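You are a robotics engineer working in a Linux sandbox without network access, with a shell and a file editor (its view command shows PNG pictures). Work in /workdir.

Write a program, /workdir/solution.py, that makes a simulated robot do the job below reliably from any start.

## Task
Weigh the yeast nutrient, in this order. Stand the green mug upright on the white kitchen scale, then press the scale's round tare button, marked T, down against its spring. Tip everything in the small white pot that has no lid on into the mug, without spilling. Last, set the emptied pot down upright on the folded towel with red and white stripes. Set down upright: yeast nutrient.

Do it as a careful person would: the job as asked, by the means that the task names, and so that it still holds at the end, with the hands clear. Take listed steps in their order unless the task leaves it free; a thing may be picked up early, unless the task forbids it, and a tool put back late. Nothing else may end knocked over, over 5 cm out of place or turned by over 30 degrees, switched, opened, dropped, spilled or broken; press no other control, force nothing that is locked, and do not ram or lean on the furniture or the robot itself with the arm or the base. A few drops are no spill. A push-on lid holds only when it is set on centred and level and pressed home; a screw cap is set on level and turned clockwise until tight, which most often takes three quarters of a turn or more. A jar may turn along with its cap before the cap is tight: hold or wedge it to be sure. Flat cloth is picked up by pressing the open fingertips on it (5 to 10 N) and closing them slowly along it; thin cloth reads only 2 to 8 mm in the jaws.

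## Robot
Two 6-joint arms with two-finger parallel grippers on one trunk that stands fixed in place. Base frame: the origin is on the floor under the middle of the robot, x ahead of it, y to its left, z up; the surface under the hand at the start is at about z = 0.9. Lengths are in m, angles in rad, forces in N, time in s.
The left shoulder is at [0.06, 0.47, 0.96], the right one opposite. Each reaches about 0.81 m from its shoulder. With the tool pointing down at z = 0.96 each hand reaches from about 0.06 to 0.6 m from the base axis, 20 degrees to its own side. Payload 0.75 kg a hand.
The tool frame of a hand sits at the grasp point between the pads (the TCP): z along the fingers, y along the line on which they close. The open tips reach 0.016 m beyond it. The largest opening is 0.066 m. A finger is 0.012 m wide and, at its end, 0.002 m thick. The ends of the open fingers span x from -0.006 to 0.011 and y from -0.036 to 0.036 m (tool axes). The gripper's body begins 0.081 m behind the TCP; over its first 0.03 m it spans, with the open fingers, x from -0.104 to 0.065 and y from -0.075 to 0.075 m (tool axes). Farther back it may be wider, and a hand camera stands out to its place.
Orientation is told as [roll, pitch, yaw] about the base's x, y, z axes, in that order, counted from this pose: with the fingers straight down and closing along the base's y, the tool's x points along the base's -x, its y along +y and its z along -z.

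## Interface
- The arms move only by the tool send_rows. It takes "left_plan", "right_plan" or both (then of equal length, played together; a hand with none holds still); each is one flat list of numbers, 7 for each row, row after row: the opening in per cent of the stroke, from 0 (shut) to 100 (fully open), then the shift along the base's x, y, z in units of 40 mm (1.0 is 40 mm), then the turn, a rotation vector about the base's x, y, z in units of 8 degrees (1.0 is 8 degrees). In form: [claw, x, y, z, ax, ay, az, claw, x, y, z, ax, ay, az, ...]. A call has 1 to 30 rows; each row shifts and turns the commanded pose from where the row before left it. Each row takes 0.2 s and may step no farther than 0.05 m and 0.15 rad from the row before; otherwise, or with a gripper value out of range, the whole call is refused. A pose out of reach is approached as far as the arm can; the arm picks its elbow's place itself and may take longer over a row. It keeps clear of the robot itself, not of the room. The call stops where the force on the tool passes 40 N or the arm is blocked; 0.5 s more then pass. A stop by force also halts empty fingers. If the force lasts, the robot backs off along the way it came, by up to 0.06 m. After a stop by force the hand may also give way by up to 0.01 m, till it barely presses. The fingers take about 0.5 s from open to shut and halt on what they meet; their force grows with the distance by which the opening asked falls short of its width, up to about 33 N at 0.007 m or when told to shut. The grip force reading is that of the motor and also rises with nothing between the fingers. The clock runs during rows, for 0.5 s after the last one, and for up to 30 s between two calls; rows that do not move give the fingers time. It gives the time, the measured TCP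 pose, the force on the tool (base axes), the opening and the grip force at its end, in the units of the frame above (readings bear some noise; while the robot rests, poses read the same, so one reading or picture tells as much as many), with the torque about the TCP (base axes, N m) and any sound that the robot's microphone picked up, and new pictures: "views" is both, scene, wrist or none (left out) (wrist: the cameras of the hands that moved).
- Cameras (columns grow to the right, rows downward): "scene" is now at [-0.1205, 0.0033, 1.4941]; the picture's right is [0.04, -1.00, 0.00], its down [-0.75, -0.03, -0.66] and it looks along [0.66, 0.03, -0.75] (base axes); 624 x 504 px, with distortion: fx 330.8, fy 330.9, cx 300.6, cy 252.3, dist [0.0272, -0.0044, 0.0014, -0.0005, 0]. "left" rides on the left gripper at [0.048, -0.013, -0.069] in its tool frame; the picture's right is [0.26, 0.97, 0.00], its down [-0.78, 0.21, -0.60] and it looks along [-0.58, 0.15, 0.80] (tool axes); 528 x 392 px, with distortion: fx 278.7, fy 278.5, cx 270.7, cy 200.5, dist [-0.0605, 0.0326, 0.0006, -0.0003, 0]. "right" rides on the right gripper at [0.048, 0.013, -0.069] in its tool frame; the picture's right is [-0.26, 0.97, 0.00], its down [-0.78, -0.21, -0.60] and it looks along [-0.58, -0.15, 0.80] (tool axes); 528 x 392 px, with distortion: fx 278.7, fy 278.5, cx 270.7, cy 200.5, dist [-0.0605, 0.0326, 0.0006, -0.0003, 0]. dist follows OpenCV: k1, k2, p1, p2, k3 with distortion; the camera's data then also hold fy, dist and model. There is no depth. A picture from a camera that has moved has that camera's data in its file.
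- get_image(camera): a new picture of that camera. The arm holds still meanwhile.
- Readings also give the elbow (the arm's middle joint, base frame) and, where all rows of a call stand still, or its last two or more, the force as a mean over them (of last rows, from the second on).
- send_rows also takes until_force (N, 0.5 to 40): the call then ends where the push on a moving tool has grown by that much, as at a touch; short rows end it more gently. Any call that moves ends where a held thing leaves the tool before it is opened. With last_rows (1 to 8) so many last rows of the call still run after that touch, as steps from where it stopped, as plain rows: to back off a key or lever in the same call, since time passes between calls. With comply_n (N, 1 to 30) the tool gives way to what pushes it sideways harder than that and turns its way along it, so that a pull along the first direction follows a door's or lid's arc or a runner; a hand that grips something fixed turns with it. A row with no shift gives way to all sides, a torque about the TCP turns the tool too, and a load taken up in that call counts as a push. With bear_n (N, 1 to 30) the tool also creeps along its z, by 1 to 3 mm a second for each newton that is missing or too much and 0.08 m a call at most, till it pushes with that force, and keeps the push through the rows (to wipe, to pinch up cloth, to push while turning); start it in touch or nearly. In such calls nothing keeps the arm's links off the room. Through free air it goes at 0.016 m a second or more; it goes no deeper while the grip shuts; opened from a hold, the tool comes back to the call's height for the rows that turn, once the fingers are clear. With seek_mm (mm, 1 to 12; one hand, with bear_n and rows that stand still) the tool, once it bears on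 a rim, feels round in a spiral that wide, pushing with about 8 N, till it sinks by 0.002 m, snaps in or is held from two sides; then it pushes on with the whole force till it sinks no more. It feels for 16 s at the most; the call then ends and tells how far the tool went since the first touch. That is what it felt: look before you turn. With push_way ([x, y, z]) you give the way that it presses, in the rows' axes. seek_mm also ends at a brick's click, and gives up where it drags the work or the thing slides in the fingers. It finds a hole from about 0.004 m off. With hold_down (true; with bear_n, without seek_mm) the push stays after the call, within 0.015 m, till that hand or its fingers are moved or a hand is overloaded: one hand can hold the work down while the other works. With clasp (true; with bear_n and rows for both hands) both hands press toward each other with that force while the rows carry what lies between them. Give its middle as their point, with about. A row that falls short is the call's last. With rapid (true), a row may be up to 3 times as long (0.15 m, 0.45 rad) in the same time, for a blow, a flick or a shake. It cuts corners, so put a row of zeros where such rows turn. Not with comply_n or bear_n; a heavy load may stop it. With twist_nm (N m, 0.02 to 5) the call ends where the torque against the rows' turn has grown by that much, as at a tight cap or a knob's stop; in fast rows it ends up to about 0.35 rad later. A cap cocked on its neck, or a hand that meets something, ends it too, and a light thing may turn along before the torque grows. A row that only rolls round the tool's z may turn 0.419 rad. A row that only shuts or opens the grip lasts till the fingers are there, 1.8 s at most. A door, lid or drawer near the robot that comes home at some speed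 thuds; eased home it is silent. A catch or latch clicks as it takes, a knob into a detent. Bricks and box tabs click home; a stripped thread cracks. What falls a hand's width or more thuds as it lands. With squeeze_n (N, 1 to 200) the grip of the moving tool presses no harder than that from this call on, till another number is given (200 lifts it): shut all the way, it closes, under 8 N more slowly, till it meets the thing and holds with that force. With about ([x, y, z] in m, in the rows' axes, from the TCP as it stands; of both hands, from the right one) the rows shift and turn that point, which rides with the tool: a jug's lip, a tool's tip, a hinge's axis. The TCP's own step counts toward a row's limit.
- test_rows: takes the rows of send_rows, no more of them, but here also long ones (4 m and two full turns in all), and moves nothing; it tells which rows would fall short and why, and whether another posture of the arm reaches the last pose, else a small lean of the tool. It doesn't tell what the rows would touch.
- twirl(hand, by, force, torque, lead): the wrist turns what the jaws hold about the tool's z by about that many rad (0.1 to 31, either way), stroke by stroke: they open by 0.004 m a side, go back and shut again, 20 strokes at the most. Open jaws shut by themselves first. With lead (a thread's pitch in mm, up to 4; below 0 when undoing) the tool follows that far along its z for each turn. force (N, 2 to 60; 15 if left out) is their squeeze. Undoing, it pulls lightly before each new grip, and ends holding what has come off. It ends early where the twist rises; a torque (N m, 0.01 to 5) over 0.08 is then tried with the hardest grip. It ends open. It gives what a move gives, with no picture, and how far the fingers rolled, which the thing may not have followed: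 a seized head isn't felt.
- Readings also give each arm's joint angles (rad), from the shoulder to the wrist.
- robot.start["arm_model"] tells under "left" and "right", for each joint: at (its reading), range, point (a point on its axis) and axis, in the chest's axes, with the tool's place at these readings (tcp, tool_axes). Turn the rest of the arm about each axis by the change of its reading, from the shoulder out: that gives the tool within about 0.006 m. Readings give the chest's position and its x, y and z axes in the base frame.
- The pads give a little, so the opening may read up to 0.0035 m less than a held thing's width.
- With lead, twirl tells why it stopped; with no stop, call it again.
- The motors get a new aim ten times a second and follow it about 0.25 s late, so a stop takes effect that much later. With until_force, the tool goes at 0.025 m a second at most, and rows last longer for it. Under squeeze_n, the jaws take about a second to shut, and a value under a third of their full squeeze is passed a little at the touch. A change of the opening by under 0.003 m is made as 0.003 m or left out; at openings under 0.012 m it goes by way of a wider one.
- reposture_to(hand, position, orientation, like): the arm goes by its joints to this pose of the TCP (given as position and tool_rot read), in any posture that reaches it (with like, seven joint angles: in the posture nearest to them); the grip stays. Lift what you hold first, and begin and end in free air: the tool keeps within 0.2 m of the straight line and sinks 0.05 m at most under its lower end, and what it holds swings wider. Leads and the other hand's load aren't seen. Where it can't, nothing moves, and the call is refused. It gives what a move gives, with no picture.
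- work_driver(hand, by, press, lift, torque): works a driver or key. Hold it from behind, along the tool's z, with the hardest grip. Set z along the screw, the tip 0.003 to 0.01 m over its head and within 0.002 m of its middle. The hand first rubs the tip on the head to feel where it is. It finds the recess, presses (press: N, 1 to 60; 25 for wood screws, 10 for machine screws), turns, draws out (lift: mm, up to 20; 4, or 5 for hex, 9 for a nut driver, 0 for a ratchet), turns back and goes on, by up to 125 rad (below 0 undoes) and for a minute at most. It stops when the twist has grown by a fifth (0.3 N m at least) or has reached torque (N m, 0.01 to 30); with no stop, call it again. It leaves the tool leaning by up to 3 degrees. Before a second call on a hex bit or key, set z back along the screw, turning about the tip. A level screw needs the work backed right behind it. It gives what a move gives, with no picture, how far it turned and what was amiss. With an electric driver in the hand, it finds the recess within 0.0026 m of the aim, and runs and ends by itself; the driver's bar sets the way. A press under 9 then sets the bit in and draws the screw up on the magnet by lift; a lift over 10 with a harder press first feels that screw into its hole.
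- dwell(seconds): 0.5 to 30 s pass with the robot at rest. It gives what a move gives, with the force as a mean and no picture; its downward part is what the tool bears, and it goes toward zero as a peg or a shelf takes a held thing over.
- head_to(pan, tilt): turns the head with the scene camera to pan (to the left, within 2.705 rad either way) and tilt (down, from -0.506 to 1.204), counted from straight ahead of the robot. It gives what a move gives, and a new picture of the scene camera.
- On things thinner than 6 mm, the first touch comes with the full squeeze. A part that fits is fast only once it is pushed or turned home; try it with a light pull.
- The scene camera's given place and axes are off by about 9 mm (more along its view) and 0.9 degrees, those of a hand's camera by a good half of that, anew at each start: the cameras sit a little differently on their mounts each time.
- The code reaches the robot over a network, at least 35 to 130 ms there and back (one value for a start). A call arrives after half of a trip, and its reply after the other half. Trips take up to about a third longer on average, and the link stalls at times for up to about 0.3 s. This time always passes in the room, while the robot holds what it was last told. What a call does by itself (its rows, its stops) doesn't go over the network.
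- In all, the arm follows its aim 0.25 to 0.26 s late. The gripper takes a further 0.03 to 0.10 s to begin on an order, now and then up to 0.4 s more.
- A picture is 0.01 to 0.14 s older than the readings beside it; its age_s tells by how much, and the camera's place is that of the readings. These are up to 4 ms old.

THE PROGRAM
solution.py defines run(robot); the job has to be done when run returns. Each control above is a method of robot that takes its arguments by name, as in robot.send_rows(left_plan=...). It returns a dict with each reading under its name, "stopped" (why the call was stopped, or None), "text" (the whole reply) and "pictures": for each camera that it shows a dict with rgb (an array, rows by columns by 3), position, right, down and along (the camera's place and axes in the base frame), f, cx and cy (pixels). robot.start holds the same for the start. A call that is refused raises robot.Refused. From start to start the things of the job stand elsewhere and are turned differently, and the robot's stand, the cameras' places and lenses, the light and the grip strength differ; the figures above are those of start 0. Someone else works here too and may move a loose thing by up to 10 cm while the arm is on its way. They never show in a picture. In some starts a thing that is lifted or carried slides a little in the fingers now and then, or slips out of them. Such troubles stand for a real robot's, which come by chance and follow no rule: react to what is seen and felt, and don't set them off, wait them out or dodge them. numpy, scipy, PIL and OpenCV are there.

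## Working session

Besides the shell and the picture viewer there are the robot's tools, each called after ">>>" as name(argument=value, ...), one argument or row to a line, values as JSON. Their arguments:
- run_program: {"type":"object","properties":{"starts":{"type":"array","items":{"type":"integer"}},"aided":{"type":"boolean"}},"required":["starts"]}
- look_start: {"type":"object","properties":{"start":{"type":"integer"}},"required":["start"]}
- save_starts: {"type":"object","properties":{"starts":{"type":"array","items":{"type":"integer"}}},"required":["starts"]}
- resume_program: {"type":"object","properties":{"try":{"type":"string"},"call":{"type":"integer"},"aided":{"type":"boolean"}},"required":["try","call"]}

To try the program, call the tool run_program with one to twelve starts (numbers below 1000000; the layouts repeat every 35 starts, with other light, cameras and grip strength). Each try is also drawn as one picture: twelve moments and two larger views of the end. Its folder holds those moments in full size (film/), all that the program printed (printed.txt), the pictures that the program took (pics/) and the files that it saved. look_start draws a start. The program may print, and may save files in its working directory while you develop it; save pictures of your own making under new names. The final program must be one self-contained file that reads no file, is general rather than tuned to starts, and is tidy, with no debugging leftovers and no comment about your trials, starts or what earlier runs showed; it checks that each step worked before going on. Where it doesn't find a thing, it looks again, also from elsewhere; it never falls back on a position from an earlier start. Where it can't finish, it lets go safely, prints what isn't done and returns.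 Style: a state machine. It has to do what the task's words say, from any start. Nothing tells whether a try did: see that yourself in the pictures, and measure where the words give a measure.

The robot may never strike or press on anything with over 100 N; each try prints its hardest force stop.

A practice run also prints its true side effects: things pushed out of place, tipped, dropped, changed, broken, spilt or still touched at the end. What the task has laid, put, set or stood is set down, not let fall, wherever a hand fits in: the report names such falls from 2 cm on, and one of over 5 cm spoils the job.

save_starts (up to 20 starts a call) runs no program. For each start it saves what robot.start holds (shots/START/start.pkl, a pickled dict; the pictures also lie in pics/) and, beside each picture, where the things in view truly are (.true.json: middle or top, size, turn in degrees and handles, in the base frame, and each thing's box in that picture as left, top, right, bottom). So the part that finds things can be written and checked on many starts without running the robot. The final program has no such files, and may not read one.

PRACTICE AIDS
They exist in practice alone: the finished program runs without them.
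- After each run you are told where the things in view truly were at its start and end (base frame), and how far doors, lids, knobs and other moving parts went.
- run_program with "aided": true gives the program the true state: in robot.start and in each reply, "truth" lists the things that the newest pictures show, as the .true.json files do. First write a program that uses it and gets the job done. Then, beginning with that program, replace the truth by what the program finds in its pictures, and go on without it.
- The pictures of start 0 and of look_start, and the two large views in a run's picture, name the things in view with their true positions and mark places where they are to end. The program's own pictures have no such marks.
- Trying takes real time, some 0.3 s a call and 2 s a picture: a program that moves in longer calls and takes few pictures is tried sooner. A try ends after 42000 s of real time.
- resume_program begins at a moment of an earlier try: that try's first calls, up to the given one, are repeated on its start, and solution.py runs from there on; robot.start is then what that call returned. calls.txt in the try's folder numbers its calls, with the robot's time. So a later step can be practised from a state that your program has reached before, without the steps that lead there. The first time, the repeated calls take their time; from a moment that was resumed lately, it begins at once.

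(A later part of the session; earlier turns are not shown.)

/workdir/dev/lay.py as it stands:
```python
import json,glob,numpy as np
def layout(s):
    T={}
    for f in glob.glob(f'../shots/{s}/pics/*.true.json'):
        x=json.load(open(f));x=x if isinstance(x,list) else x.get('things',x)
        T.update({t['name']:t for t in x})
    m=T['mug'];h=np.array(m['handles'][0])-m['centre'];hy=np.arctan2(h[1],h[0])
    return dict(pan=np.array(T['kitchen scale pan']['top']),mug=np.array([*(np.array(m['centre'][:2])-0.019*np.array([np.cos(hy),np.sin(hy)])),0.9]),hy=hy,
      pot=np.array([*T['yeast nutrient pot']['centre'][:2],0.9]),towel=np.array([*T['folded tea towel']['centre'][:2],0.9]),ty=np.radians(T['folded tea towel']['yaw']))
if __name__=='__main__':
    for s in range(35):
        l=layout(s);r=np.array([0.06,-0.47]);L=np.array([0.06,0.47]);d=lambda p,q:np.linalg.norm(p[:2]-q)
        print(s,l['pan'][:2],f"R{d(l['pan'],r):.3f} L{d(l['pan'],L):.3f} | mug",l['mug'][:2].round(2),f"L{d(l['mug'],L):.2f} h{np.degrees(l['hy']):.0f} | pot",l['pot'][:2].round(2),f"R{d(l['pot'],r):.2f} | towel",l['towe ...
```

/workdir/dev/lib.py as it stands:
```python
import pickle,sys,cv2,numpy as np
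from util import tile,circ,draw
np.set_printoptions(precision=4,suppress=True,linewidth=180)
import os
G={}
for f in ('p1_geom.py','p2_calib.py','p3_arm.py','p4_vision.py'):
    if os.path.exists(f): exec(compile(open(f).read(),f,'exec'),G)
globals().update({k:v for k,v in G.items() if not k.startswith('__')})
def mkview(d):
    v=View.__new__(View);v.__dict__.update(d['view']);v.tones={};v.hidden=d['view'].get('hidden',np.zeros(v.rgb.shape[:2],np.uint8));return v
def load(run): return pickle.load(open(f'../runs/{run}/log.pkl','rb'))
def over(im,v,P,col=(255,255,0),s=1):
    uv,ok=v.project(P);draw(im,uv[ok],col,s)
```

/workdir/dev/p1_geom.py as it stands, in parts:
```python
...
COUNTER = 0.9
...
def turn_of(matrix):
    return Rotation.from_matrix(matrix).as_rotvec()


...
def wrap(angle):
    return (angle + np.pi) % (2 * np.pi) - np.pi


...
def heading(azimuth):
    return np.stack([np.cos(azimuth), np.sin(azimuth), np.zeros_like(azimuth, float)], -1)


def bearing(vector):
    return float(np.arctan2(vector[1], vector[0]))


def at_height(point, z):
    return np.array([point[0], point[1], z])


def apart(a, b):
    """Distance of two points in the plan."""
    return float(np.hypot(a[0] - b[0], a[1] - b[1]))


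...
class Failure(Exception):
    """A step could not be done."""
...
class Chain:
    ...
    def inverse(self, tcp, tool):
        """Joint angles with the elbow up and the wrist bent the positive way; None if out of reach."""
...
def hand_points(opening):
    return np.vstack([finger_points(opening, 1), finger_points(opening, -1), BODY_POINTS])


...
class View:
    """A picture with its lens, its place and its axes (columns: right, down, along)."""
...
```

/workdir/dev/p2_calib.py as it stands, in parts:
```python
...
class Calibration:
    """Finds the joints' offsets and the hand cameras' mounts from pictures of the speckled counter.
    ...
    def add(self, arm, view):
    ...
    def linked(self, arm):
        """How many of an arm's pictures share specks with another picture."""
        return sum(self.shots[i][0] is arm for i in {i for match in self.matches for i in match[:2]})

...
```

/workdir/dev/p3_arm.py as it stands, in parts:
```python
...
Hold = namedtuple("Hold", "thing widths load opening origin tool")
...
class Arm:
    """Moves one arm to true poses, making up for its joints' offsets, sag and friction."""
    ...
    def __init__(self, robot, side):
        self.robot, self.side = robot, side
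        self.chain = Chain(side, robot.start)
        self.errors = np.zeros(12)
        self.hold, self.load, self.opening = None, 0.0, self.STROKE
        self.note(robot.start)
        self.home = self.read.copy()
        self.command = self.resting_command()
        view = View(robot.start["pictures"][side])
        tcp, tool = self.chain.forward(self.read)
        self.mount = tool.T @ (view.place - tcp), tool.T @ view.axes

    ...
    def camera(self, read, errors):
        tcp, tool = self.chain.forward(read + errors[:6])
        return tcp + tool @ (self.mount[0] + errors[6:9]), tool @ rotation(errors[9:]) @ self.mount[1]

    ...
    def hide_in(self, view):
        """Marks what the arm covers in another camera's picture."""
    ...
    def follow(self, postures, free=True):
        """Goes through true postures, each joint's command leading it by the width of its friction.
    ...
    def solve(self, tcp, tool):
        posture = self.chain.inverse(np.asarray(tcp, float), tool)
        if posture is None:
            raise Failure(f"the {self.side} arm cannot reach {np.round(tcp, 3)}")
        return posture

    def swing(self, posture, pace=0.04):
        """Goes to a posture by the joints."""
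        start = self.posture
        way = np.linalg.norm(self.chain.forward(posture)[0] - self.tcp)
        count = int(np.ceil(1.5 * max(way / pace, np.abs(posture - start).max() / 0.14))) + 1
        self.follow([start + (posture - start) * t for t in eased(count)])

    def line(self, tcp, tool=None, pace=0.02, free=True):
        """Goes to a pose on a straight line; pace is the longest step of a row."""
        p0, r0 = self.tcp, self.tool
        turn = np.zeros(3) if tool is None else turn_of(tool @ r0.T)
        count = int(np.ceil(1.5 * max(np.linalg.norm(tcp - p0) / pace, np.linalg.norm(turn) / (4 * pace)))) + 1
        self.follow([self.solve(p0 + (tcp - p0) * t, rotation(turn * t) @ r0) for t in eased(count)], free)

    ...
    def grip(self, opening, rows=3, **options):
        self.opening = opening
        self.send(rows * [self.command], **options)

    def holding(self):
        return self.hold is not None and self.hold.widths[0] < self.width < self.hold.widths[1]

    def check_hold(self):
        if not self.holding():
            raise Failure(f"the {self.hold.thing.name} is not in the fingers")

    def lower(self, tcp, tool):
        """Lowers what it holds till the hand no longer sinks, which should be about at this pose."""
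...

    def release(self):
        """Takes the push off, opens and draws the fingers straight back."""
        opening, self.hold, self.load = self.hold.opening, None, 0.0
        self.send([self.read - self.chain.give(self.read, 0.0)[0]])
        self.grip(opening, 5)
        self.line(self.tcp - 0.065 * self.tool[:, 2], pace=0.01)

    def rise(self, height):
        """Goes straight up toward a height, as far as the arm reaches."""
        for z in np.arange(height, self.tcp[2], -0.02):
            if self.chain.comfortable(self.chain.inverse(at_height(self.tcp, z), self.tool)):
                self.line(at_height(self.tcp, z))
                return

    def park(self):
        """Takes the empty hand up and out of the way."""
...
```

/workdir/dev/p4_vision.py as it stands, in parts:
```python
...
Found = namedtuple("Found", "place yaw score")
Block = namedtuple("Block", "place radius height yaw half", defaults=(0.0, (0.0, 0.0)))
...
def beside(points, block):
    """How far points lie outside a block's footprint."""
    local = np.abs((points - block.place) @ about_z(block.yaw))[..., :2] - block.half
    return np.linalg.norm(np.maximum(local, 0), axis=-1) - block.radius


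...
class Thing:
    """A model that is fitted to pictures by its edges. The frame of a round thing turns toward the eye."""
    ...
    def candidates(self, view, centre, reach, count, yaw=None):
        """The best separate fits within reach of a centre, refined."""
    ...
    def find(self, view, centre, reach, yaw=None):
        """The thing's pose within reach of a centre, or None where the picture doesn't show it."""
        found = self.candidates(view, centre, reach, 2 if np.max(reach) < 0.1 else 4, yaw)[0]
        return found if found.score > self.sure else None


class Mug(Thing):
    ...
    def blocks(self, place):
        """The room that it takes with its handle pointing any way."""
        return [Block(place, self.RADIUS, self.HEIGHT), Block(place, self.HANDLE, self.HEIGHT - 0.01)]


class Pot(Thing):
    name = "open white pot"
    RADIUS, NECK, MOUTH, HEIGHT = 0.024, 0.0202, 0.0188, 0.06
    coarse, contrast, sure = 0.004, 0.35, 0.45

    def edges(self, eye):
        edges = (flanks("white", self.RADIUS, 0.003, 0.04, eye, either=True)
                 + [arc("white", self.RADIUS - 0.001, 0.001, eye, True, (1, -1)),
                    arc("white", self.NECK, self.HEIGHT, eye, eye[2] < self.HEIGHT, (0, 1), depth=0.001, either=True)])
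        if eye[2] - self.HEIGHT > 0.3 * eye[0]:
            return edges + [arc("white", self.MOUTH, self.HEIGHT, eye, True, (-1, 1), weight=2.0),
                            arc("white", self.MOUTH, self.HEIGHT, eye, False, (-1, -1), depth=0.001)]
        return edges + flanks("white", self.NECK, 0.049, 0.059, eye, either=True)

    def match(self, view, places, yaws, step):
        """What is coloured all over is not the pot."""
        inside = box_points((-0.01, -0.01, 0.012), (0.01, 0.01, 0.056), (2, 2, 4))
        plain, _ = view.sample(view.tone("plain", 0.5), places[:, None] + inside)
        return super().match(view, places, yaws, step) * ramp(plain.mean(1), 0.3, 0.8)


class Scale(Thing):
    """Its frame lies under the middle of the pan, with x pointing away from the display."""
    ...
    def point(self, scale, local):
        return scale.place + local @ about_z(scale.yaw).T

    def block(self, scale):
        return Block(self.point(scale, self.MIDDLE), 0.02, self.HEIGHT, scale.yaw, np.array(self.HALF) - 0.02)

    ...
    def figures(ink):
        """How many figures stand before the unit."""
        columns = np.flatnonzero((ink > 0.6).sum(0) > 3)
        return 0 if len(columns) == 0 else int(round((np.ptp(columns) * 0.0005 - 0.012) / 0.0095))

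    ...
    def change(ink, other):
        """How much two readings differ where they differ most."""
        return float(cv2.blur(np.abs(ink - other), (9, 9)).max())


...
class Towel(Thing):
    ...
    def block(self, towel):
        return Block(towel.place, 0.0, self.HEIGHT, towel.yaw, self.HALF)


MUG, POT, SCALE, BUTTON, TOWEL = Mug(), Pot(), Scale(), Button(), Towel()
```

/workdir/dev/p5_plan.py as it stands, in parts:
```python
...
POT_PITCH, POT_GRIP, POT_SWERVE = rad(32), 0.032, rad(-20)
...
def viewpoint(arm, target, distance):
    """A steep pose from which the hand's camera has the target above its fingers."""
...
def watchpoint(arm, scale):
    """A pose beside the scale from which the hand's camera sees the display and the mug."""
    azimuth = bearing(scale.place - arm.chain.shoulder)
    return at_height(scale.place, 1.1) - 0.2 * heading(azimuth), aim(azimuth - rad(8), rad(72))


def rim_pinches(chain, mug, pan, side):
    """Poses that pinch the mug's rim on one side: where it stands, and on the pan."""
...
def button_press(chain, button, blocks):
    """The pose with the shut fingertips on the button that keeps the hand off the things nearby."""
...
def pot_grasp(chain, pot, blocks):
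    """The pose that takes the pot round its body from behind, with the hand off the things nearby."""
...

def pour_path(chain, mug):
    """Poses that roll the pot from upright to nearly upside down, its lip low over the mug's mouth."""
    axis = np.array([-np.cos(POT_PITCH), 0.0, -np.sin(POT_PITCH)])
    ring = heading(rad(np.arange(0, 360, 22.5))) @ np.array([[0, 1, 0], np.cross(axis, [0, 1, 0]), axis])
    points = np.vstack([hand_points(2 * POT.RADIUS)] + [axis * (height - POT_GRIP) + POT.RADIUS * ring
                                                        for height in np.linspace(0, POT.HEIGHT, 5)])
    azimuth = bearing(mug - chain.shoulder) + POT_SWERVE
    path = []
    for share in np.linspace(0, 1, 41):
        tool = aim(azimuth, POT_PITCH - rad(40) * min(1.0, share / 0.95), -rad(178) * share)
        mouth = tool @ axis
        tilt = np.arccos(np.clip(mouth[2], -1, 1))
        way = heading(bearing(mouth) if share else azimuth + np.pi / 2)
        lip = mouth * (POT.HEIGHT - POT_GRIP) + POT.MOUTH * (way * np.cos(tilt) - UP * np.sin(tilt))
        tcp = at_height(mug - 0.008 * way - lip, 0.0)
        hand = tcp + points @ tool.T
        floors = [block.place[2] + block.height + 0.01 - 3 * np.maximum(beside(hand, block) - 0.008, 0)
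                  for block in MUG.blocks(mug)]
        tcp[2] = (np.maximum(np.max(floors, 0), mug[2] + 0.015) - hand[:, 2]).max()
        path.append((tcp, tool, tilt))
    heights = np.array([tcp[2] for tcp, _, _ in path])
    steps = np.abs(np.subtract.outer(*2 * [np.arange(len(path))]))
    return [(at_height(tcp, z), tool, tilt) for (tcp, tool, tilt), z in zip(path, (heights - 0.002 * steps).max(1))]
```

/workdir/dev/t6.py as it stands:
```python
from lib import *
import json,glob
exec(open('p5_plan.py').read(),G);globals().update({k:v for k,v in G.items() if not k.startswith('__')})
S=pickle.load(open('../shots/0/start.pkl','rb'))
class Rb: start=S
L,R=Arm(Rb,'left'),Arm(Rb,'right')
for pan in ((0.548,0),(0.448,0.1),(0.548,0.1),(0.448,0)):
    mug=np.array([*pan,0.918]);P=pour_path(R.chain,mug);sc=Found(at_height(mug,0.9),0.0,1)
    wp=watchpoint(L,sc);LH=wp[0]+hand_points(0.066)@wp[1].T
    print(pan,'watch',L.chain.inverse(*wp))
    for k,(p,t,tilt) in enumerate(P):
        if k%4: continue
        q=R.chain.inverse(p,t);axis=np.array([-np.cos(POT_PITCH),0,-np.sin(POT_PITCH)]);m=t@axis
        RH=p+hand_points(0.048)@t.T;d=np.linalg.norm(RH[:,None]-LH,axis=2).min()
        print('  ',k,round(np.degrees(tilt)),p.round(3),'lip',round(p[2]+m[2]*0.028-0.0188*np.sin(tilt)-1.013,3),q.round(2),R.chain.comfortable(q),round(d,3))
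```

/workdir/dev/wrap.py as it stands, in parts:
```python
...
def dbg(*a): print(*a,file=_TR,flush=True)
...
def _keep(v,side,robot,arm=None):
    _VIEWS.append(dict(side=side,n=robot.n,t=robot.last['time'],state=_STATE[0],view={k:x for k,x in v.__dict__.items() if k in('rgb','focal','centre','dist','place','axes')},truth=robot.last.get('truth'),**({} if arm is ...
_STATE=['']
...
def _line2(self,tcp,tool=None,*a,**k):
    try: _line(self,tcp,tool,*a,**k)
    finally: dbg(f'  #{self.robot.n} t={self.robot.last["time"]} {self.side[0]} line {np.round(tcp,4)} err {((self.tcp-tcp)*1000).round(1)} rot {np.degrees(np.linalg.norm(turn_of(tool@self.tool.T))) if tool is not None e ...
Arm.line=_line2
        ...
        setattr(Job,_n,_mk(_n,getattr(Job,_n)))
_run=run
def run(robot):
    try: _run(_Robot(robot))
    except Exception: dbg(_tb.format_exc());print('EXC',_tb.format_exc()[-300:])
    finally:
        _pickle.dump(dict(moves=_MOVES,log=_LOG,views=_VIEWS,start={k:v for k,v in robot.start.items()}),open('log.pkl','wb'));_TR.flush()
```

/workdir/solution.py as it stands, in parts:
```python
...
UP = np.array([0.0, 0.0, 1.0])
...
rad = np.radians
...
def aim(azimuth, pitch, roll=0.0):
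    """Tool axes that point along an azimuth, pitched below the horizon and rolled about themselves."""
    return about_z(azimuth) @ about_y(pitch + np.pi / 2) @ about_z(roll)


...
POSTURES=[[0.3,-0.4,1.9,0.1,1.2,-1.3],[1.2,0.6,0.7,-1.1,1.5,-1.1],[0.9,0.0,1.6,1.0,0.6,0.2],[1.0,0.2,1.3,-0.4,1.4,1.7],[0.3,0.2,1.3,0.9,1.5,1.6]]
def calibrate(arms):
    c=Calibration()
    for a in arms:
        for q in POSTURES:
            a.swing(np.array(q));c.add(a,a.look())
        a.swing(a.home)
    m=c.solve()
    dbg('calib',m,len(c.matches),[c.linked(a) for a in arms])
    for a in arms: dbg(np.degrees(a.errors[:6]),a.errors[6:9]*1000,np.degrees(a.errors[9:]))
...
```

```bash
cd /workdir/dev; python3 - <<'E'
s=open('p4_vision.py').read()
s=s.replace('''        return [Block(place, self.RADIUS, self.HEIGHT), Block(place, self.HANDLE, self.HEIGHT - 0.01)]''',
'''        return [Block(place, self.RADIUS, self.HEIGHT), Block(place, self.HANDLE - 0.01, self.HEIGHT - 0.005),
                Block(place, self.HANDLE, self.HEIGHT - 0.018)]''')
open('p4_vision.py','w').write(s)
s=open('p5_plan.py').read()
a=s.index('def pour_path')
s=s[:a]+'''def pour_path(chain, mug):
    """Poses that roll the pot from upright to nearly upside down, its lip low over the mug's mouth."""
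    axis = np.array([-np.cos(POT_PITCH), 0.0, -np.sin(POT_PITCH)])
    ring = heading(rad(np.arange(0, 360, 22.5))) @ np.array([[0, 1, 0], np.cross(axis, [0, 1, 0]), axis])
    points = np.vstack([hand_points(2 * POT.RADIUS)] + [axis * (height - POT_GRIP) + POT.RADIUS * ring
                                                        for height in np.linspace(0, POT.HEIGHT, 5)])
    azimuth = bearing(mug - chain.shoulder) + POT_SWERVE
    steps = np.arange(45)
    pitches = np.interp(steps, [0, 26, 36, 44], [POT_PITCH - rad(5), rad(12), rad(9), rad(-10)])
    rolls = np.interp(steps, [0, 36, 44], rad([0, -172, -178]))
    path = []
    for pitch, roll in zip(pitches, rolls):
        tool = aim(azimuth, pitch, roll)
        mouth = tool @ axis
        tilt, way = np.arccos(mouth[2]), heading(bearing(mouth))
        lip = mouth * (POT.HEIGHT - POT_GRIP) + POT.MOUTH * (way * np.cos(tilt) - UP * np.sin(tilt))
        tcp = at_height(mug - 0.006 * (way + heading(azimuth)) - lip, 0.0)
        hand = tcp + points @ tool.T
        floors = [np.where(beside(hand, block) < 0.008, block.height, 0.005) for block in MUG.blocks(mug)]
        tcp[2] = mug[2] + 0.012 + (np.max(floors, 0) - hand[:, 2]).max()
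        path.append((tcp, tool, tilt))
    heights = (np.array([tcp[2] for tcp, _, _ in path]) - 0.012 * np.abs(steps[:, None] - steps)).max(1)
    return [(at_height(tcp, z), tool, tilt) for (tcp, tool, tilt), z in zip(path, heights)]


'''
s=s.replace("at_height(scale.place, 1.1) - 0.2 * heading(azimuth)","at_height(scale.place, 1.1) - 0.22 * heading(azimuth)")
open('p5_plan.py','w').write(s)
E
sed -i 's/((0.548,0),(0.448,0.1),(0.548,0.1),(0.448,0))/((0.548,0),(0.448,0.1),(0.448,0))/; s/if k%4: continue/if k%(2 if pan[0]>0.5 else 11): continue/' t6.py; python3 t6.py
```

```text
(0.548, 0) watch [ 0.7449  0.1339  1.3015  0.0504  1.396  -0.1623]
   0 5 [0.567 0.009 1.059] lip 0.072 [ 0.87  0.67  0.93 -0.73  0.62  0.85] True 0.064
   2 10 [ 0.569 -0.016  1.061] lip 0.072 [ 0.84  0.58  1.09 -0.8   0.53  0.75] True 0.069
   4 18 [ 0.568 -0.023  1.063] lip 0.071 [ 0.83  0.56  1.14 -0.86  0.5   0.64] True 0.065
   6 27 [ 0.569 -0.026  1.064] lip 0.068 [ 0.83  0.55  1.16 -0.92  0.48  0.53] True 0.068
   8 35 [ 0.57  -0.027  1.065] lip 0.064 [ 0.82  0.54  1.18 -0.97  0.46  0.42] True 0.079
   10 44 [ 0.572 -0.028  1.065] lip 0.059 [ 0.82  0.54  1.2  -1.04  0.44  0.32] True 0.089
   12 52 [ 0.573 -0.028  1.059] lip 0.048 [ 0.82  0.54  1.23 -1.14  0.42  0.25] True 0.095
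   14 61 [ 0.573 -0.028  1.06 ] lip 0.044 [ 0.82  0.54  1.23 -1.21  0.41  0.15] True 0.093
   16 69 [ 0.573 -0.026  1.061] lip 0.04 [ 0.82  0.55  1.24 -1.28  0.4   0.05] True 0.084
   18 78 [ 0.573 -0.024  1.06 ] lip 0.035 [ 0.83  0.55  1.25 -1.36  0.4  -0.03] True 0.074
   20 86 [ 0.572 -0.022  1.062] lip 0.032 [ 0.83  0.55  1.25 -1.43  0.4  -0.14] True 0.072
   22 95 [ 0.57  -0.019  1.064] lip 0.03 [ 0.84  0.55  1.26 -1.49  0.41 -0.24] True 0.081
   24 103 [ 0.568 -0.016  1.066] lip 0.028 [ 0.85  0.55  1.26 -1.55  0.42 -0.34] True 0.089
   26 111 [ 0.566 -0.013  1.071] lip 0.03 [ 0.86  0.55  1.26 -1.59  0.43 -0.47] True 0.078
   28 118 [ 0.563 -0.01   1.062] lip 0.019 [ 0.87  0.56  1.28 -1.68  0.44 -0.55] True 0.077
   30 125 [ 0.56  -0.007  1.067] lip 0.023 [ 0.87  0.56  1.27 -1.68  0.45 -0.72] True 0.083
   32 130 [ 0.558 -0.004  1.061] lip 0.016 [ 0.88  0.57  1.28 -1.74  0.46 -0.82] True 0.099
   34 135 [ 0.555 -0.002  1.062] lip 0.016 [ 0.89  0.57  1.29 -1.77  0.47 -0.96] True 0.089
   36 138 [0.553 0.    1.073] lip 0.027 [ 0.9   0.56  1.27 -1.74  0.48 -1.16] True 0.075
   38 143 [ 0.55  -0.     1.097] lip 0.051 [ 0.9   0.54  1.28 -1.88  0.51 -1.07] True 0.063
   40 148 [ 0.547 -0.001  1.114] lip 0.067 [ 0.91  0.53  1.3  -2.03  0.55 -0.96] True 0.056
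   42 153 [ 0.544 -0.002  1.132] lip 0.085 [ 0.91  0.52  1.31 -2.16  0.6  -0.88] True 0.05
   44 158 [ 0.542 -0.003  1.137] lip 0.091 [ 0.91  0.53  1.33 -2.3   0.67 -0.78] True 0.049
(0.448, 0.1) watch [ 0.7279 -0.3396  1.82    0.0546  1.3517 -0.1768]
   0 5 [0.465 0.112 1.059] lip 0.072 [ 1.07  0.73  0.82 -0.69  0.65  0.79] True 0.068
   11 48 [0.478 0.077 1.064] lip 0.056 [ 1.03  0.59  1.13 -1.01  0.45  0.2 ] True 0.102
   22 95 [0.474 0.086 1.064] lip 0.03 [ 1.05  0.6   1.18 -1.41  0.41 -0.32] True 0.087
   33 133 [0.457 0.099 1.061] lip 0.016 [ 1.09  0.61  1.21 -1.69  0.46 -0.96] True 0.11
   44 158 [0.442 0.096 1.137] lip 0.091 [ 1.11  0.57  1.25 -2.27  0.65 -0.81] True 0.07
(0.448, 0) watch [ 0.8544 -0.0999  1.586   0.0523  1.3456 -0.1695]
   0 5 [0.466 0.011 1.059] lip 0.072 [ 1.    0.4   1.38 -0.97  0.51  1.13] True 0.069
   11 48 [ 0.475 -0.025  1.064] lip 0.056 [ 0.94  0.31  1.58 -1.39  0.39  0.61] True 0.104
   22 95 [ 0.472 -0.017  1.064] lip 0.03 [ 0.97  0.33  1.62 -1.8   0.43  0.1 ] True 0.089
   33 133 [ 0.456 -0.002  1.061] lip 0.016 [ 1.02  0.35  1.65 -1.99  0.53 -0.61] True 0.112
   44 158 [ 0.442 -0.003  1.137] lip 0.091 [ 1.05  0.32  1.68 -2.38  0.78 -0.66] True 0.072
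```

```bash
cd /workdir/dev; sed -i 's/\[POT_PITCH - rad(5), rad(12), rad(9), rad(-10)\]/rad([28, 12, 9, -10])/; s/rad(\[0, -172, -178\])/rad([-12, -172, -178])/' p5_plan.py
cat > p6_job.py <<'E'
# ---------------------------------------------------------------- the job

class Job:
    """The state machine: each state does one step, checks it and names the next state."""

    STATES = ("calibrate", "survey", "take_mug", "stand_mug", "tare", "take_pot", "pour", "stand_pot", "review")
    AFTER_LOSS = {"stand_mug": "take_mug", "pour": "take_pot", "stand_pot": "take_pot"}
    STEPS = {"mug": "stand the green mug on the scale", "tare": "press the tare button",
             "pour": "tip the pot into the mug", "pot": "set the pot down on the striped towel"}
    TRIES = 5

    POSTURES = [[0.3, -0.4, 1.9, 0.1, 1.2, -1.3], [1.2, 0.6, 0.7, -1.1, 1.5, -1.1], [0.9, 0.0, 1.6, 1.0, 0.6, 0.2],
                [1.0, 0.2, 1.3, -0.4, 1.4, 1.7], [0.3, 0.2, 1.3, 0.9, 1.5, 1.6]]
    MORE_POSTURES = [[0.8, 0.5, 0.8, -0.2, 1.4, -1.8], [1.2, -0.1, 1.8, -1.2, 1.3, -1.3],
                     [1.0, 0.5, 0.8, -0.7, 1.9, 1.1]]
    WORKTOP = np.array([0.48, 0.0, COUNTER]), (0.3, 0.5)
    RIGHT_HALF = np.array([0.42, -0.15, COUNTER]), (0.22, 0.3)

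    def __init__(self, robot):
        self.robot = robot
        self.left, self.right = self.arms = Arm(robot, "left"), Arm(robot, "right")
        self.calibration = Calibration()
        self.scene_error = np.zeros(3)
        self.scale = self.mug = self.pot = self.towel = None
        self.done = set()
        self.visits = Counter()

    def run(self):
        state = self.STATES[0]
        while state and self.visits[state] < self.TRIES:
            self.visits[state] += 1
            try:
                state = getattr(self, state)()
            except (Failure, self.robot.Refused) as trouble:
                print(f"{state}: {trouble}")
                state = self.recover(state)
        self.finish()

    def recover(self, state):
        """Clears the empty hands and names the state to go on from."""
        for arm in self.arms:
            try:
                if arm.hold and not arm.holding():
                    state = self.AFTER_LOSS.get(state, state)
                    arm.release()
                if not arm.hold:
                    arm.park()
            except (Failure, self.robot.Refused) as trouble:
                print(f"recover: {trouble}")
        return state

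    def finish(self):
        """Puts back whatever is still held, clears the hands and tells what isn't done."""
        for arm in self.arms:
            for action in (arm.put_back, arm.release, arm.park):
                try:
                    action()
                except (Failure, self.robot.Refused) as trouble:
                    print(f"finish: {trouble}")
        missing = [text for step, text in self.STEPS.items() if step not in self.done]
        print("Not done: " + "; ".join(missing) if missing else "Done.")

    # -- looking

    def scene(self):
        view = View(self.robot.get_image(camera="scene")["pictures"]["scene"])
        view.place -= self.scene_error
        for arm in self.arms:
            arm.hide_in(view)
        return view

    def look(self, arm):
        view = arm.look()
        for other in self.arms:
            if other is not arm:
                other.hide_in(view)
        return view

    def look_down(self, arm, target, distance):
        if arm.tcp[2] < 1.03:
            arm.rise(1.06)
        arm.opening = arm.STROKE
        arm.swing(arm.solve(*viewpoint(arm, target, distance)))
        return self.look(arm)

    def watch(self):
        """The left hand's picture of the scale."""
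        posture = self.left.solve(*watchpoint(self.left, self.scale))
        if np.abs(self.left.posture - posture).max() > 0.05:
            self.left.rise(1.08)
            self.left.opening = self.left.STROKE
            self.left.swing(posture)
        return self.look(self.left)

    def lookouts(self):
        """Pictures of the counter: from the head, then with the free hands away, then from those hands."""
        yield self.scene()
        free = [arm for arm in self.arms if not arm.hold]
        for arm in free:
            arm.park()
        yield self.scene()
        for arm in free:
            for x, y in ((0.35, 0.3), (0.52, 0.25), (0.4, 0.05)):
                yield self.look_down(arm, np.array([x, -arm.chain.sign * y, COUNTER]), 0.34)
            arm.park()

    def floors(self):
        """The surfaces that a thing may stand on: for each its middle and how far it reaches."""
        floors = [self.WORKTOP]
        if self.scale:
            floors.append((self.scale.place + SCALE.HEIGHT * UP, 0.08))
        return floors

    def locate(self, thing, floors):
        """The thing's pose, and the picture that shows it."""
        for view in self.lookouts():
            fits = [found for found in (thing.find(view, *floor) for floor in floors) if found]
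            if fits:
                return max(fits, key=lambda found: found.score), view
        raise Failure(f"no upright {thing.name} is to be seen")

    def locate_pot(self):
        """Looks down on each place that may hold the open pot till one does."""
        floors = [self.RIGHT_HALF] + ([(self.towel.place + TOWEL.HEIGHT * UP, 0.06)] if self.poured else [])
        for view in self.lookouts():
            guesses = [found for floor in floors for found in POT.candidates(view, *floor, 4)]
            for guess in sorted(guesses, key=lambda found: -found.score)[:2]:
                if guess.score > POT.sure and apart(guess.place, self.right.chain.shoulder) < 0.7:
                    above = self.look_down(self.right, guess.place + 0.04 * UP, 0.2)
                    found = POT.find(above, guess.place, 0.12)
                    if found and found.score > POT.certain:
                        return found.place
        raise Failure(f"no upright {POT.name} is to be seen")

    def display(self, view=None):
        ink = SCALE.ink(view or self.watch(), self.scale)
        if ink is None:
            raise Failure("the display is out of sight")
        return ink

    @property
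    def poured(self):
        return "pour" in self.done

    @property
    def pan(self):
        return self.scale.place + SCALE.HEIGHT * UP

    # -- states

    def calibrate(self):
        """Finds how far the arms and their cameras truly lie from their readings."""
        self.robot.head_to(pan=0.0, tilt=0.8)
        for arm in self.arms:
            for posture in self.POSTURES if self.visits["calibrate"] % 2 else self.MORE_POSTURES:
                arm.swing(np.array(posture))
                self.calibration.add(arm, arm.look())
            arm.swing(arm.home)
        if min(self.calibration.linked(arm) for arm in self.arms) < 5 or self.calibration.solve() > 0.0006:
            raise Failure("the hands' pictures of the counter don't agree")
        return "survey"

    def survey(self):
        """Measures the scale from close by, which also corrects the head's camera."""
        self.scale, _ = self.locate(SCALE, [self.WORKTOP])
        close = SCALE.find(self.watch(), self.scale.place, 0.06, self.scale.yaw)
        if close is None:
            raise Failure("the hand's camera doesn't see the scale")
        self.scale = close
        self.left.park()
        far = SCALE.find(self.scene(), close.place, 0.06, close.yaw)
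        if far:
            self.scene_error += far.place - close.place
        return "take_mug"

    def take_mug(self):
        arm = self.left
        found, view = self.locate(MUG, self.floors())
        mug = found.place
        for _ in range(4):
            above = self.look_down(arm, mug + 0.06 * UP, 0.24)
            found = MUG.find(above, mug, 0.13)
            if found is None:
                raise Failure("the mug is not where it was seen")
            handle = MUG.handle(above, found.place)
            if apart(found.place, mug) < 0.02:
                handle = handle + MUG.handle(view, mug)
            mug = found.place
            sideways = bearing(mug - arm.chain.shoulder) + rad(100) * np.array([1, -1])
            risks = [handle[np.abs(wrap(MUG.YAWS - way)) < rad(50)].max() for way in sideways]
            self.side = 1 if risks[0] <= risks[1] else -1
            mug = self.approach(arm, MUG, mug, lambda place: rim_pinches(arm.chain, place, self.pan, self.side)[0],
                                0.036, ((0.09, 0.0), (0.045, 0.0)))
            if mug is not None:
                break
            mug = found.place
        else:
            raise Failure("the mug doesn't stay where it is seen")
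        arm.take(Hold(MUG, (0.002, 0.016), 3.0, 0.028, arm.tcp, arm.tool))
        arm.line(arm.hold.origin + (self.pan[2] + 0.018 - mug[2]) * UP, pace=0.01)
        arm.check_hold()
        self.mug = mug
        return "stand_mug"

    def approach(self, arm, thing, place, grasp, opening, stations):
        """Brings the open fingers round a thing, measuring it anew at each station on the way.

        Gives its place, or None if it has gone from there; the hand is then drawn back.
        """
        arm.opening = opening
        for index, (back, up) in enumerate(stations):
            tcp, tool = grasp(place)
            if index == 0:
                arm.swing(arm.solve(tcp - back * tool[:, 2] + up * UP, tool))
            else:
                arm.reach(tcp - back * tool[:, 2] + up * UP, tool)
            found = thing.find(self.look(arm), place, 0.03)
            if found is None or apart(found.place, place) > 0.015:
                arm.rise(1.06)
                return None
            place = found.place
        tcp, tool = grasp(place)
        arm.reach(tcp, tool, 0.01)
        found = thing.find(self.look(arm), place, 0.012)
        if found is None or apart(found.place, place) > 0.009:
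            arm.line(arm.tcp - 0.06 * tool[:, 2], pace=0.01)
            arm.rise(1.06)
            return None
        return place

    def stand_mug(self):
        arm = self.left
        tcp, tool = rim_pinches(arm.chain, self.mug, self.pan, self.side)[1]
        arm.line(tcp + 0.018 * UP, tool)
        arm.check_hold()
        arm.lower(tcp, tool)
        arm.release()
        view = self.watch()
        found = MUG.find(view, self.pan, 0.08)
        if found is None or apart(found.place, self.pan) > 0.025 or SCALE.figures(self.display(view)) < 2:
            print("stand_mug: the mug doesn't stand on the middle of the pan")
            return "take_mug"
        self.mug = found.place
        self.done.add("mug")
        return "tare"

    def tare(self):
        arm = self.right
        self.pot = self.locate_pot()
        blocks = MUG.blocks(self.mug) + [Block(self.pot, POT.RADIUS, POT.HEIGHT)]
        button = SCALE.point(self.scale, SCALE.BUTTON)
        tcp, tool = button_press(arm.chain, button, blocks)
        arm.opening = 0.0
        arm.swing(arm.solve(tcp - 0.12 * tool[:, 2], tool))
        for back, reach in ((0.08, 0.025), (0.035, 0.01)):
            arm.reach(tcp - back * tool[:, 2], tool)
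            found = BUTTON.find(self.look(arm), button, reach)
            if found is None:
                raise Failure("the tare button is not to be seen")
            tcp, button = tcp + found.place - button, found.place
        arm.reach(tcp + 0.007 * UP, tool, 0.01, 0.0015)
        for depth in np.arange(0.004, 0.04, 0.004):
            arm.line(tcp - depth * UP, tool, 0.005, free=False)
            if "click" in arm.heard or apart(arm.tcp, tcp) > 0.007:
                break
        arm.line(tcp + 0.02 * UP, tool, 0.01, free=False)
        arm.line(tcp - 0.12 * tool[:, 2], tool)
        if SCALE.figures(self.display()) != 1:
            raise Failure("the display doesn't show zero")
        self.done.add("tare")
        return "take_pot"

    def take_pot(self):
        arm = self.right
        self.towel, _ = self.locate(TOWEL, [self.WORKTOP])
        blocks = MUG.blocks(self.mug) + [SCALE.block(self.scale), TOWEL.block(self.towel)]
        for _ in range(4):
            pot = self.approach(arm, POT, self.locate_pot(), lambda place: pot_grasp(arm.chain, place, blocks),
                                arm.STROKE, ((0.07, 0.04), (0.06, 0.0)))
            if pot is not None:
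                break
        else:
            raise Failure("the pot doesn't stay where it is seen")
        arm.take(Hold(POT, (0.036, 0.052), 0.5, arm.STROKE, arm.tcp, arm.tool), squeeze_n=15)
        arm.line(arm.hold.origin + 0.03 * UP, pace=0.01)
        arm.check_hold()
        return "stand_pot" if self.poured else "pour"

    def pour(self):
        arm = self.right
        for _ in range(3):
            path = pour_path(arm.chain, self.mug)
            arm.rise(path[0][0][2])
            arm.reach(*path[0][:2])
            arm.check_hold()
            view = self.watch()
            found = MUG.find(view, self.mug, 0.1)
            if found is None or apart(found.place, self.pan) > 0.04:
                raise Failure("the mug is not on the pan")
            moved, self.mug = apart(found.place, self.mug), found.place
            if moved < 0.004:
                break
        postures = [arm.solve(tcp, tool) for tcp, tool, _ in path]
        before = self.display(view)
        arm.follow([(a + b * k) / (1 + k) if k else a for a, b in zip(postures, postures[1:] + postures[-1:]) for k in (0, 1)])
        arm.check_hold()
        self.robot.dwell(seconds=2.0)
        reading = self.display()
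        for _ in range(4):
            arm.follow(postures[-2:-6:-1] + postures[-4:])
            self.robot.dwell(seconds=1.5)
            previous, reading = reading, self.display()
            if SCALE.change(reading, previous) < 0.4:
                break
        arm.follow(postures[:16:-1])
        self.watch()
        arm.follow(postures[16::-1])
        arm.check_hold()
        if SCALE.change(self.display(), before) < 0.4:
            raise Failure("the scale shows no gain")
        self.done.add("pour")
        return "stand_pot"

    def stand_pot(self):
        arm = self.right
        self.left.park()
        self.towel, _ = self.locate(TOWEL, [self.WORKTOP])
        blocks = MUG.blocks(self.mug) + [SCALE.block(self.scale)]
        for _ in range(3):
            tcp, tool = pot_grasp(arm.chain, self.towel.place + TOWEL.HEIGHT * UP, blocks)
            arm.line(at_height(tcp, arm.tcp[2]), tool)
            arm.line(tcp + 0.025 * UP, tool)
            arm.check_hold()
            found, _ = self.locate(TOWEL, [self.WORKTOP])
            if apart(found.place, self.towel.place) < 0.025:
                break
            self.towel = found
        arm.lower(tcp, tool)
        arm.release()
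        return "review"

    def review(self):
        """Sees that everything stands as it should, with the hands away."""
        self.right.park()
        self.towel, _ = self.locate(TOWEL, [self.WORKTOP])
        pot = self.locate_pot()
        if beside(pot, TOWEL.block(self.towel)) > 0 or apart(pot, self.towel.place) > 0.045:
            print("review: the pot is not on the middle of the towel")
            return "take_pot"
        self.done.add("pot")
        self.right.park()
        if MUG.find(self.scene(), self.pan, 0.03) is None:
            self.done.discard("mug")
        return None


def run(robot):
    Job(robot).run()
E
python3 - <<'E'
s=open('/workdir/dev/p3_arm.py').read()
s=s.replace('''    def holding(self):''','''    def take(self, hold, **options):
        self.hold = hold
        self.grip(0.0, 7, **options)
        self.check_hold()
        self.load = hold.load

    def holding(self):''')
s=s.replace('''        """Takes the push off, opens and draws the fingers straight back."""
''','''        """Takes the push off, opens and draws the fingers straight back."""
        if self.hold is None:
            return
''')
s=s.replace('''    def release(self):''','''    def put_back(self):
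        """Stands what it holds where it was taken."""
        if self.holding():
            self.rise(self.tcp[2] + 0.04)
            self.line(at_height(self.hold.origin, self.tcp[2]), self.hold.tool)
            self.lower(self.hold.origin, self.hold.tool)

    def release(self):''')
open('/workdir/dev/p3_arm.py','w').write(s)
s=open('/workdir/dev/p4_vision.py').read()
s=s.replace("    coarse, contrast, sure = 0.004, 0.35, 0.45","    coarse, contrast, sure, certain = 0.004, 0.35, 0.4, 0.65")
open('/workdir/dev/p4_vision.py','w').write(s)
s=open('/workdir/dev/wrap.py').read()
s=s.replace("if k in('rgb','focal','centre','dist','place','axes')","if k in('rgb','focal','centre','dist','place','axes','hidden')")
s=s.replace(" F {self.force} w"," F {self.robot.last[self.side+\"_force\"]} w")
s=s.replace("_run=run\n",'''_find=Thing.find
def _find2(self,view,centre,reach,yaw=None):
    c=self.candidates(view,centre,reach,2 if np.max(reach)<0.1 else 4,yaw);f=c[0]
    k=[i for i,d in enumerate(_VIEWS) if d['view']['rgb'] is view.rgb]
    dbg(f'    find {self.name} v{k[0] if k else "?"}{_VIEWS[k[0]]["side"][0] if k else ""} {f.place.round(4)} yaw {np.degrees(f.yaw):.0f} d {((f.place-centre)[:2]*1000).round(1)} score {f.score:.2f}/{c[1].score:.2f}'+('' if f.score>self.sure else ' NONE'))
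    return f if f.score>self.sure else None
Thing.find=_find2
_fig=Scale.figures;_chg=Scale.change;_ink=Scale.ink;_INK=[]
def _fig2(ink):
    c=np.flatnonzero((ink>0.6).sum(0)>3);dbg('    figures',_fig(ink),np.ptp(c)*0.5 if len(c) else None);return _fig(ink)
def _chg2(a,b): dbg('    change',round(_chg(a,b),2));return _chg(a,b)
def _ink2(self,*a):
    i=_ink(self,*a);_INK.append(i);return i
Scale.figures=staticmethod(_fig2);Scale.change=staticmethod(_chg2);Scale.ink=_ink2
_solve=Calibration.solve
def _solve2(self):
    m=_solve(self);dbg('  calib',round(m,5),len(self.matches),[self.linked(a) for a in dict.fromkeys(s[0] for s in self.shots)]);return m
Calibration.solve=_solve2
_run=run
''').replace("dict(moves=_MOVES,","dict(ink=_INK,moves=_MOVES,")
open('/workdir/dev/wrap.py','w').write(s)
E
cat > build.sh <<'E'
#!/bin/sh
cd /workdir/dev
cat p1_geom.py p2_calib.py p3_arm.py p4_vision.py p5_plan.py p6_job.py > final.py
if [ "$1" = final ]; then cp final.py ../solution.py; else cat final.py wrap.py > ../solution.py; fi
python3 -m py_compile ../solution.py && wc -l final.py
E
chmod +x build.sh; ./build.sh; sed -i "s/'p4_vision.py')/'p4_vision.py','p5_plan.py')/" lib.py
cat > t7.py <<'E'
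from lib import *
from lay import layout
S=pickle.load(open('../shots/0/start.pkl','rb'))
class Rb: start=S
L,R=Arm(Rb,'left'),Arm(Rb,'right')
def ang(arm,tcp,tool):
    z=tool[:,2];p=np.degrees(np.arcsin(-z[2]));az=bearing(z);r=turn_of(aim(az,rad(p)).T@tool)[2]
    q=arm.chain.inverse(tcp,tool)
    return f'p{p:.0f} s{np.degrees(wrap(az-bearing(tcp-arm.chain.shoulder))):.0f} r{np.degrees(r):.0f} q3 {q[2]:.2f} q5 {q[4]:.2f}'
for s in range(35):
    l=layout(s);sc=Found(at_height(l['pan'],0.9),0.0,1);tw=Found(l['towel'],l['ty'],1);out=f'{s}'
    for n,f in (('mug',lambda:ang(L,*rim_pinches(L.chain,l['mug'],l['pan'],1)[1])),('tare',lambda:ang(R,*button_press(R.chain,SCALE.point(sc,SCALE.BUTTON),MUG.blocks(l['pan'])+[Block(l['pot'],0.024,0.06)]))),
        ('pot',lambda:ang(R,*pot_grasp(R.chain,l['pot'],MUG.blocks(l['pan'])+[SCALE.block(sc),TOWEL.block(tw)]))),('tow',lambda:ang(R,*pot_grasp(R.chain,l['towel']+0.017*UP,MUG.blocks(l['pan'])+[SCALE.block(sc)]))),
        ('vm',lambda:ang(L,*viewpoint(L,l['mug']+0.06*UP,0.24))[:3]),('vp',lambda:ang(R,*viewpoint(R,l['pot']+0.04*UP,0.2))[:3]),('vt',lambda:ang(R,*viewpoint(R,l['towel']+0.057*UP,0.2))[:3])):
        try: out+=f' |{n} '+f()
        except Failure as e: out+=f' |{n} FAIL'
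    print(out)
E
python3 t7.py
```

```text
1222 final.py
0 |mug p61 s7 r0 q3 1.03 q5 1.06 |tare p70 s0 r0 q3 1.60 q5 0.87 |pot p32 s-27 r0 q3 2.50 q5 0.68 |tow p32 s-20 r-0 q3 1.91 q5 0.42 |vm p80 |vp p90 |vt p80
1 |mug p61 s7 r0 q3 1.03 q5 1.06 |tare p70 s0 r0 q3 1.60 q5 0.87 |pot p32 s-20 r0 q3 2.36 q5 0.50 |tow p32 s-20 r-0 q3 2.15 q5 0.45 |vm p90 |vp p90 |vt p90
2 |mug p63 s7 r0 q3 1.01 q5 1.10 |tare p75 s0 r0 q3 1.09 q5 1.17 |pot p32 s-20 r0 q3 2.00 q5 0.43 |tow p32 s-20 r-0 q3 1.93 q5 0.42 |vm p80 |vp p85 |vt p80
3 |mug p61 s7 r0 q3 1.03 q5 1.06 |tare p70 s0 r0 q3 1.60 q5 0.87 |pot p32 s-27 r0 q3 2.51 q5 0.68 |tow p32 s-20 r0 q3 1.88 q5 0.42 |vm p75 |vp p90 |vt p80
4 |mug p72 s6 r0 q3 1.02 q5 1.27 |tare p70 s0 r0 q3 1.39 q5 0.95 |pot p32 s-20 r0 q3 2.37 q5 0.51 |tow p32 s-20 r0 q3 2.25 q5 0.47 |vm p90 |vp p90 |vt p90
5 |mug p61 s7 r0 q3 1.03 q5 1.06 |tare p70 s0 r0 q3 1.60 q5 0.87 |pot p32 s-20 r0 q3 2.34 q5 0.50 |tow p32 s-20 r0 q3 2.19 q5 0.45 |vm p90 |vp p90 |vt p90
6 |mug p72 s6 r0 q3 1.02 q5 1.27 |tare p70 s0 r0 q3 1.39 q5 0.95 |pot p32 s-20 r0 q3 2.33 q5 0.49 |tow p32 s-20 r0 q3 1.77 q5 0.41 |vm p85 |vp p90 |vt p75
7 |mug p72 s6 r0 q3 1.25 q5 1.18 |tare p70 s0 r0 q3 1.12 q5 1.06 |pot p32 s-20 r0 q3 2.48 q5 0.53 |tow p32 s-20 r-0 q3 2.09 q5 0.44 |vm p90 |vp p90 |vt p85
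8 |mug p61 s7 r0 q3 1.03 q5 1.06 |tare p70 s0 r0 q3 1.60 q5 0.87 |pot p32 s-20 r0 q3 2.47 q5 0.53 |tow p32 s-20 r0 q3 2.05 q5 0.43 |vm p90 |vp p90 |vt p85
9 |mug p61 s7 r0 q3 1.03 q5 1.06 |tare p70 s0 r0 q3 1.60 q5 0.87 |pot p32 s-20 r0 q3 2.40 q5 0.51 |tow p32 s-20 r0 q3 1.88 q5 0.42 |vm p90 |vp p90 |vt p80
10 |mug p72 s6 r0 q3 1.25 q5 1.18 |tare p70 s0 r0 q3 1.12 q5 1.06 |pot p32 s-20 r0 q3 2.45 q5 0.52 |tow p32 s-20 r0 q3 1.88 q5 0.42 |vm p90 |vp p90 |vt p80
11 |mug p61 s7 r0 q3 1.03 q5 1.06 |tare p70 s0 r0 q3 1.60 q5 0.87 |pot p32 s-27 r0 q3 2.48 q5 0.67 |tow p32 s-20 r0 q3 1.88 q5 0.42 |vm p75 |vp p90 |vt p80
12 |mug p43 s7 r0 q3 1.00 q5 0.69 |tare p70 s0 r0 q3 1.27 q5 1.00 |pot p32 s-20 r-0 q3 2.42 q5 0.52 |tow p32 s-20 r0 q3 1.85 q5 0.41 |vm p70 |vp p90 |vt p75
13 |mug p43 s7 r0 q3 1.00 q5 0.69 |tare p70 s0 r0 q3 1.27 q5 1.00 |pot p32 s-20 r0 q3 2.43 q5 0.52 |tow p32 s-20 r0 q3 1.75 q5 0.41 |vm p70 |vp p90 |vt p75
14 |mug p61 s7 r0 q3 1.03 q5 1.06 |tare p70 s0 r0 q3 1.60 q5 0.87 |pot p32 s-20 r0 q3 2.40 q5 0.51 |tow p32 s-20 r0 q3 1.88 q5 0.42 |vm p90 |vp p90 |vt p80
15 |mug p72 s6 r0 q3 1.02 q5 1.27 |tare p70 s0 r0 q3 1.39 q5 0.95 |pot p32 s-27 r0 q3 2.50 q5 0.68 |tow p32 s-20 r0 q3 1.77 q5 0.41 |vm p90 |vp p90 |vt p75
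16 |mug p72 s6 r0 q3 1.25 q5 1.18 |tare p70 s0 r0 q3 1.12 q5 1.06 |pot p32 s-20 r0 q3 2.51 q5 0.54 |tow p32 s-20 r0 q3 1.98 q5 0.42 |vm p90 |vp p90 |vt p80
17 |mug p54 s7 r0 q3 0.99 q5 0.92 |tare p70 s0 r-0 q3 1.45 q5 0.93 |pot p32 s-20 r0 q3 2.34 q5 0.50 |tow p32 s-20 r0 q3 1.60 q5 0.41 |vm p80 |vp p90 |vt p70
18 |mug p63 s7 r0 q3 1.01 q5 1.10 |tare p70 s0 r-0 q3 1.22 q5 1.02 |pot p32 s-20 r0 q3 2.05 q5 0.44 |tow p32 s-20 r0 q3 2.03 q5 0.43 |vm p80 |vp p85 |vt p85
19 |mug p61 s7 r0 q3 1.03 q5 1.06 |tare p70 s0 r0 q3 1.60 q5 0.87 |pot p32 s-27 r0 q3 2.50 q5 0.68 |tow p32 s-20 r0 q3 1.88 q5 0.42 |vm p90 |vp p90 |vt p80
20 |mug p43 s7 r0 q3 1.00 q5 0.69 |tare p70 s0 r0 q3 1.27 q5 1.00 |pot p32 s-20 r0 q3 2.09 q5 0.45 |tow p32 s-20 r-0 q3 1.37 q5 0.44 |vm p85 |vp p90 |vt p60
21 |mug p43 s7 r0 q3 1.00 q5 0.69 |tare p70 s0 r0 q3 1.27 q5 1.00 |pot p32 s-20 r0 q3 2.42 q5 0.52 |tow p32 s-20 r0 q3 1.83 q5 0.41 |vm p80 |vp p90 |vt p75
22 |mug p43 s7 r0 q3 1.00 q5 0.69 |tare p70 s0 r0 q3 1.27 q5 1.00 |pot p32 s-20 r0 q3 2.35 q5 0.50 |tow p32 s-20 r0 q3 1.37 q5 0.44 |vm p80 |vp p90 |vt p60
23 |mug p63 s7 r0 q3 1.01 q5 1.10 |tare p70 s0 r-0 q3 1.22 q5 1.02 |pot p32 s-20 r0 q3 2.18 q5 0.46 |tow p32 s-20 r0 q3 1.54 q5 0.42 |vm p75 |vp p90 |vt p65
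24 |mug p61 s7 r0 q3 1.03 q5 1.06 |tare p70 s0 r0 q3 1.60 q5 0.87 |pot p32 s-20 r0 q3 2.39 q5 0.51 |tow p32 s-20 r0 q3 1.88 q5 0.42 |vm p80 |vp p90 |vt p80
25 |mug p61 s7 r0 q3 1.03 q5 1.06 |tare p70 s0 r0 q3 1.60 q5 0.87 |pot p32 s-35 r-0 q3 2.52 q5 0.83 |tow p32 s-20 r0 q3 2.06 q5 0.43 |vm p90 |vp p90 |vt p85
26 |mug p63 s7 r0 q3 1.01 q5 1.10 |tare p70 s0 r-0 q3 1.22 q5 1.02 |pot p32 s-20 r0 q3 2.37 q5 0.50 |tow p32 s-20 r0 q3 1.51 q5 0.42 |vm p85 |vp p90 |vt p65
27 |mug p63 s7 r0 q3 1.01 q5 1.10 |tare p70 s0 r-0 q3 1.22 q5 1.02 |pot p32 s-20 r0 q3 2.36 q5 0.50 |tow p32 s-20 r0 q3 1.86 q5 0.41 |vm p75 |vp p90 |vt p80
28 |mug p61 s7 r0 q3 1.03 q5 1.06 |tare p75 s0 r0 q3 1.50 q5 1.01 |pot p32 s-20 r0 q3 2.30 q5 0.49 |tow p32 s-20 r-0 q3 2.14 q5 0.45 |vm p90 |vp p90 |vt p90
29 |mug p72 s6 r0 q3 1.25 q5 1.18 |tare p70 s0 r0 q3 1.12 q5 1.06 |pot p32 s-20 r0 q3 2.46 q5 0.53 |tow p32 s-20 r0 q3 1.87 q5 0.42 |vm p90 |vp p90 |vt p80
30 |mug p54 s7 r0 q3 0.99 q5 0.92 |tare p70 s0 r-0 q3 1.45 q5 0.93 |pot p32 s-27 r0 q3 2.54 q5 0.69 |tow p32 s-20 r0 q3 2.04 q5 0.43 |vm p80 |vp p90 |vt p85
31 |mug p43 s7 r0 q3 1.00 q5 0.69 |tare p70 s0 r0 q3 1.27 q5 1.00 |pot p32 s-20 r0 q3 2.42 q5 0.52 |tow p32 s-20 r0 q3 1.68 q5 0.41 |vm p80 |vp p90 |vt p70
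32 |mug p61 s7 r0 q3 1.03 q5 1.06 |tare p70 s0 r0 q3 1.60 q5 0.87 |pot p32 s-20 r0 q3 2.52 q5 0.54 |tow p32 s-20 r0 q3 1.96 q5 0.42 |vm p80 |vp p90 |vt p80
33 |mug p72 s6 r0 q3 1.25 q5 1.18 |tare p70 s0 r0 q3 1.12 q5 1.06 |pot p32 s-20 r0 q3 2.28 q5 0.48 |tow p32 s-20 r0 q3 1.68 q5 0.41 |vm p90 |vp p90 |vt p70
34 |mug p63 s7 r0 q3 1.01 q5 1.10 |tare p70 s0 r-0 q3 1.22 q5 1.02 |pot p32 s-27 r0 q3 2.49 q5 0.67 |tow p32 s-20 r-0 q3 1.57 q5 0.42 |vm p85 |vp p90 |vt p70
```

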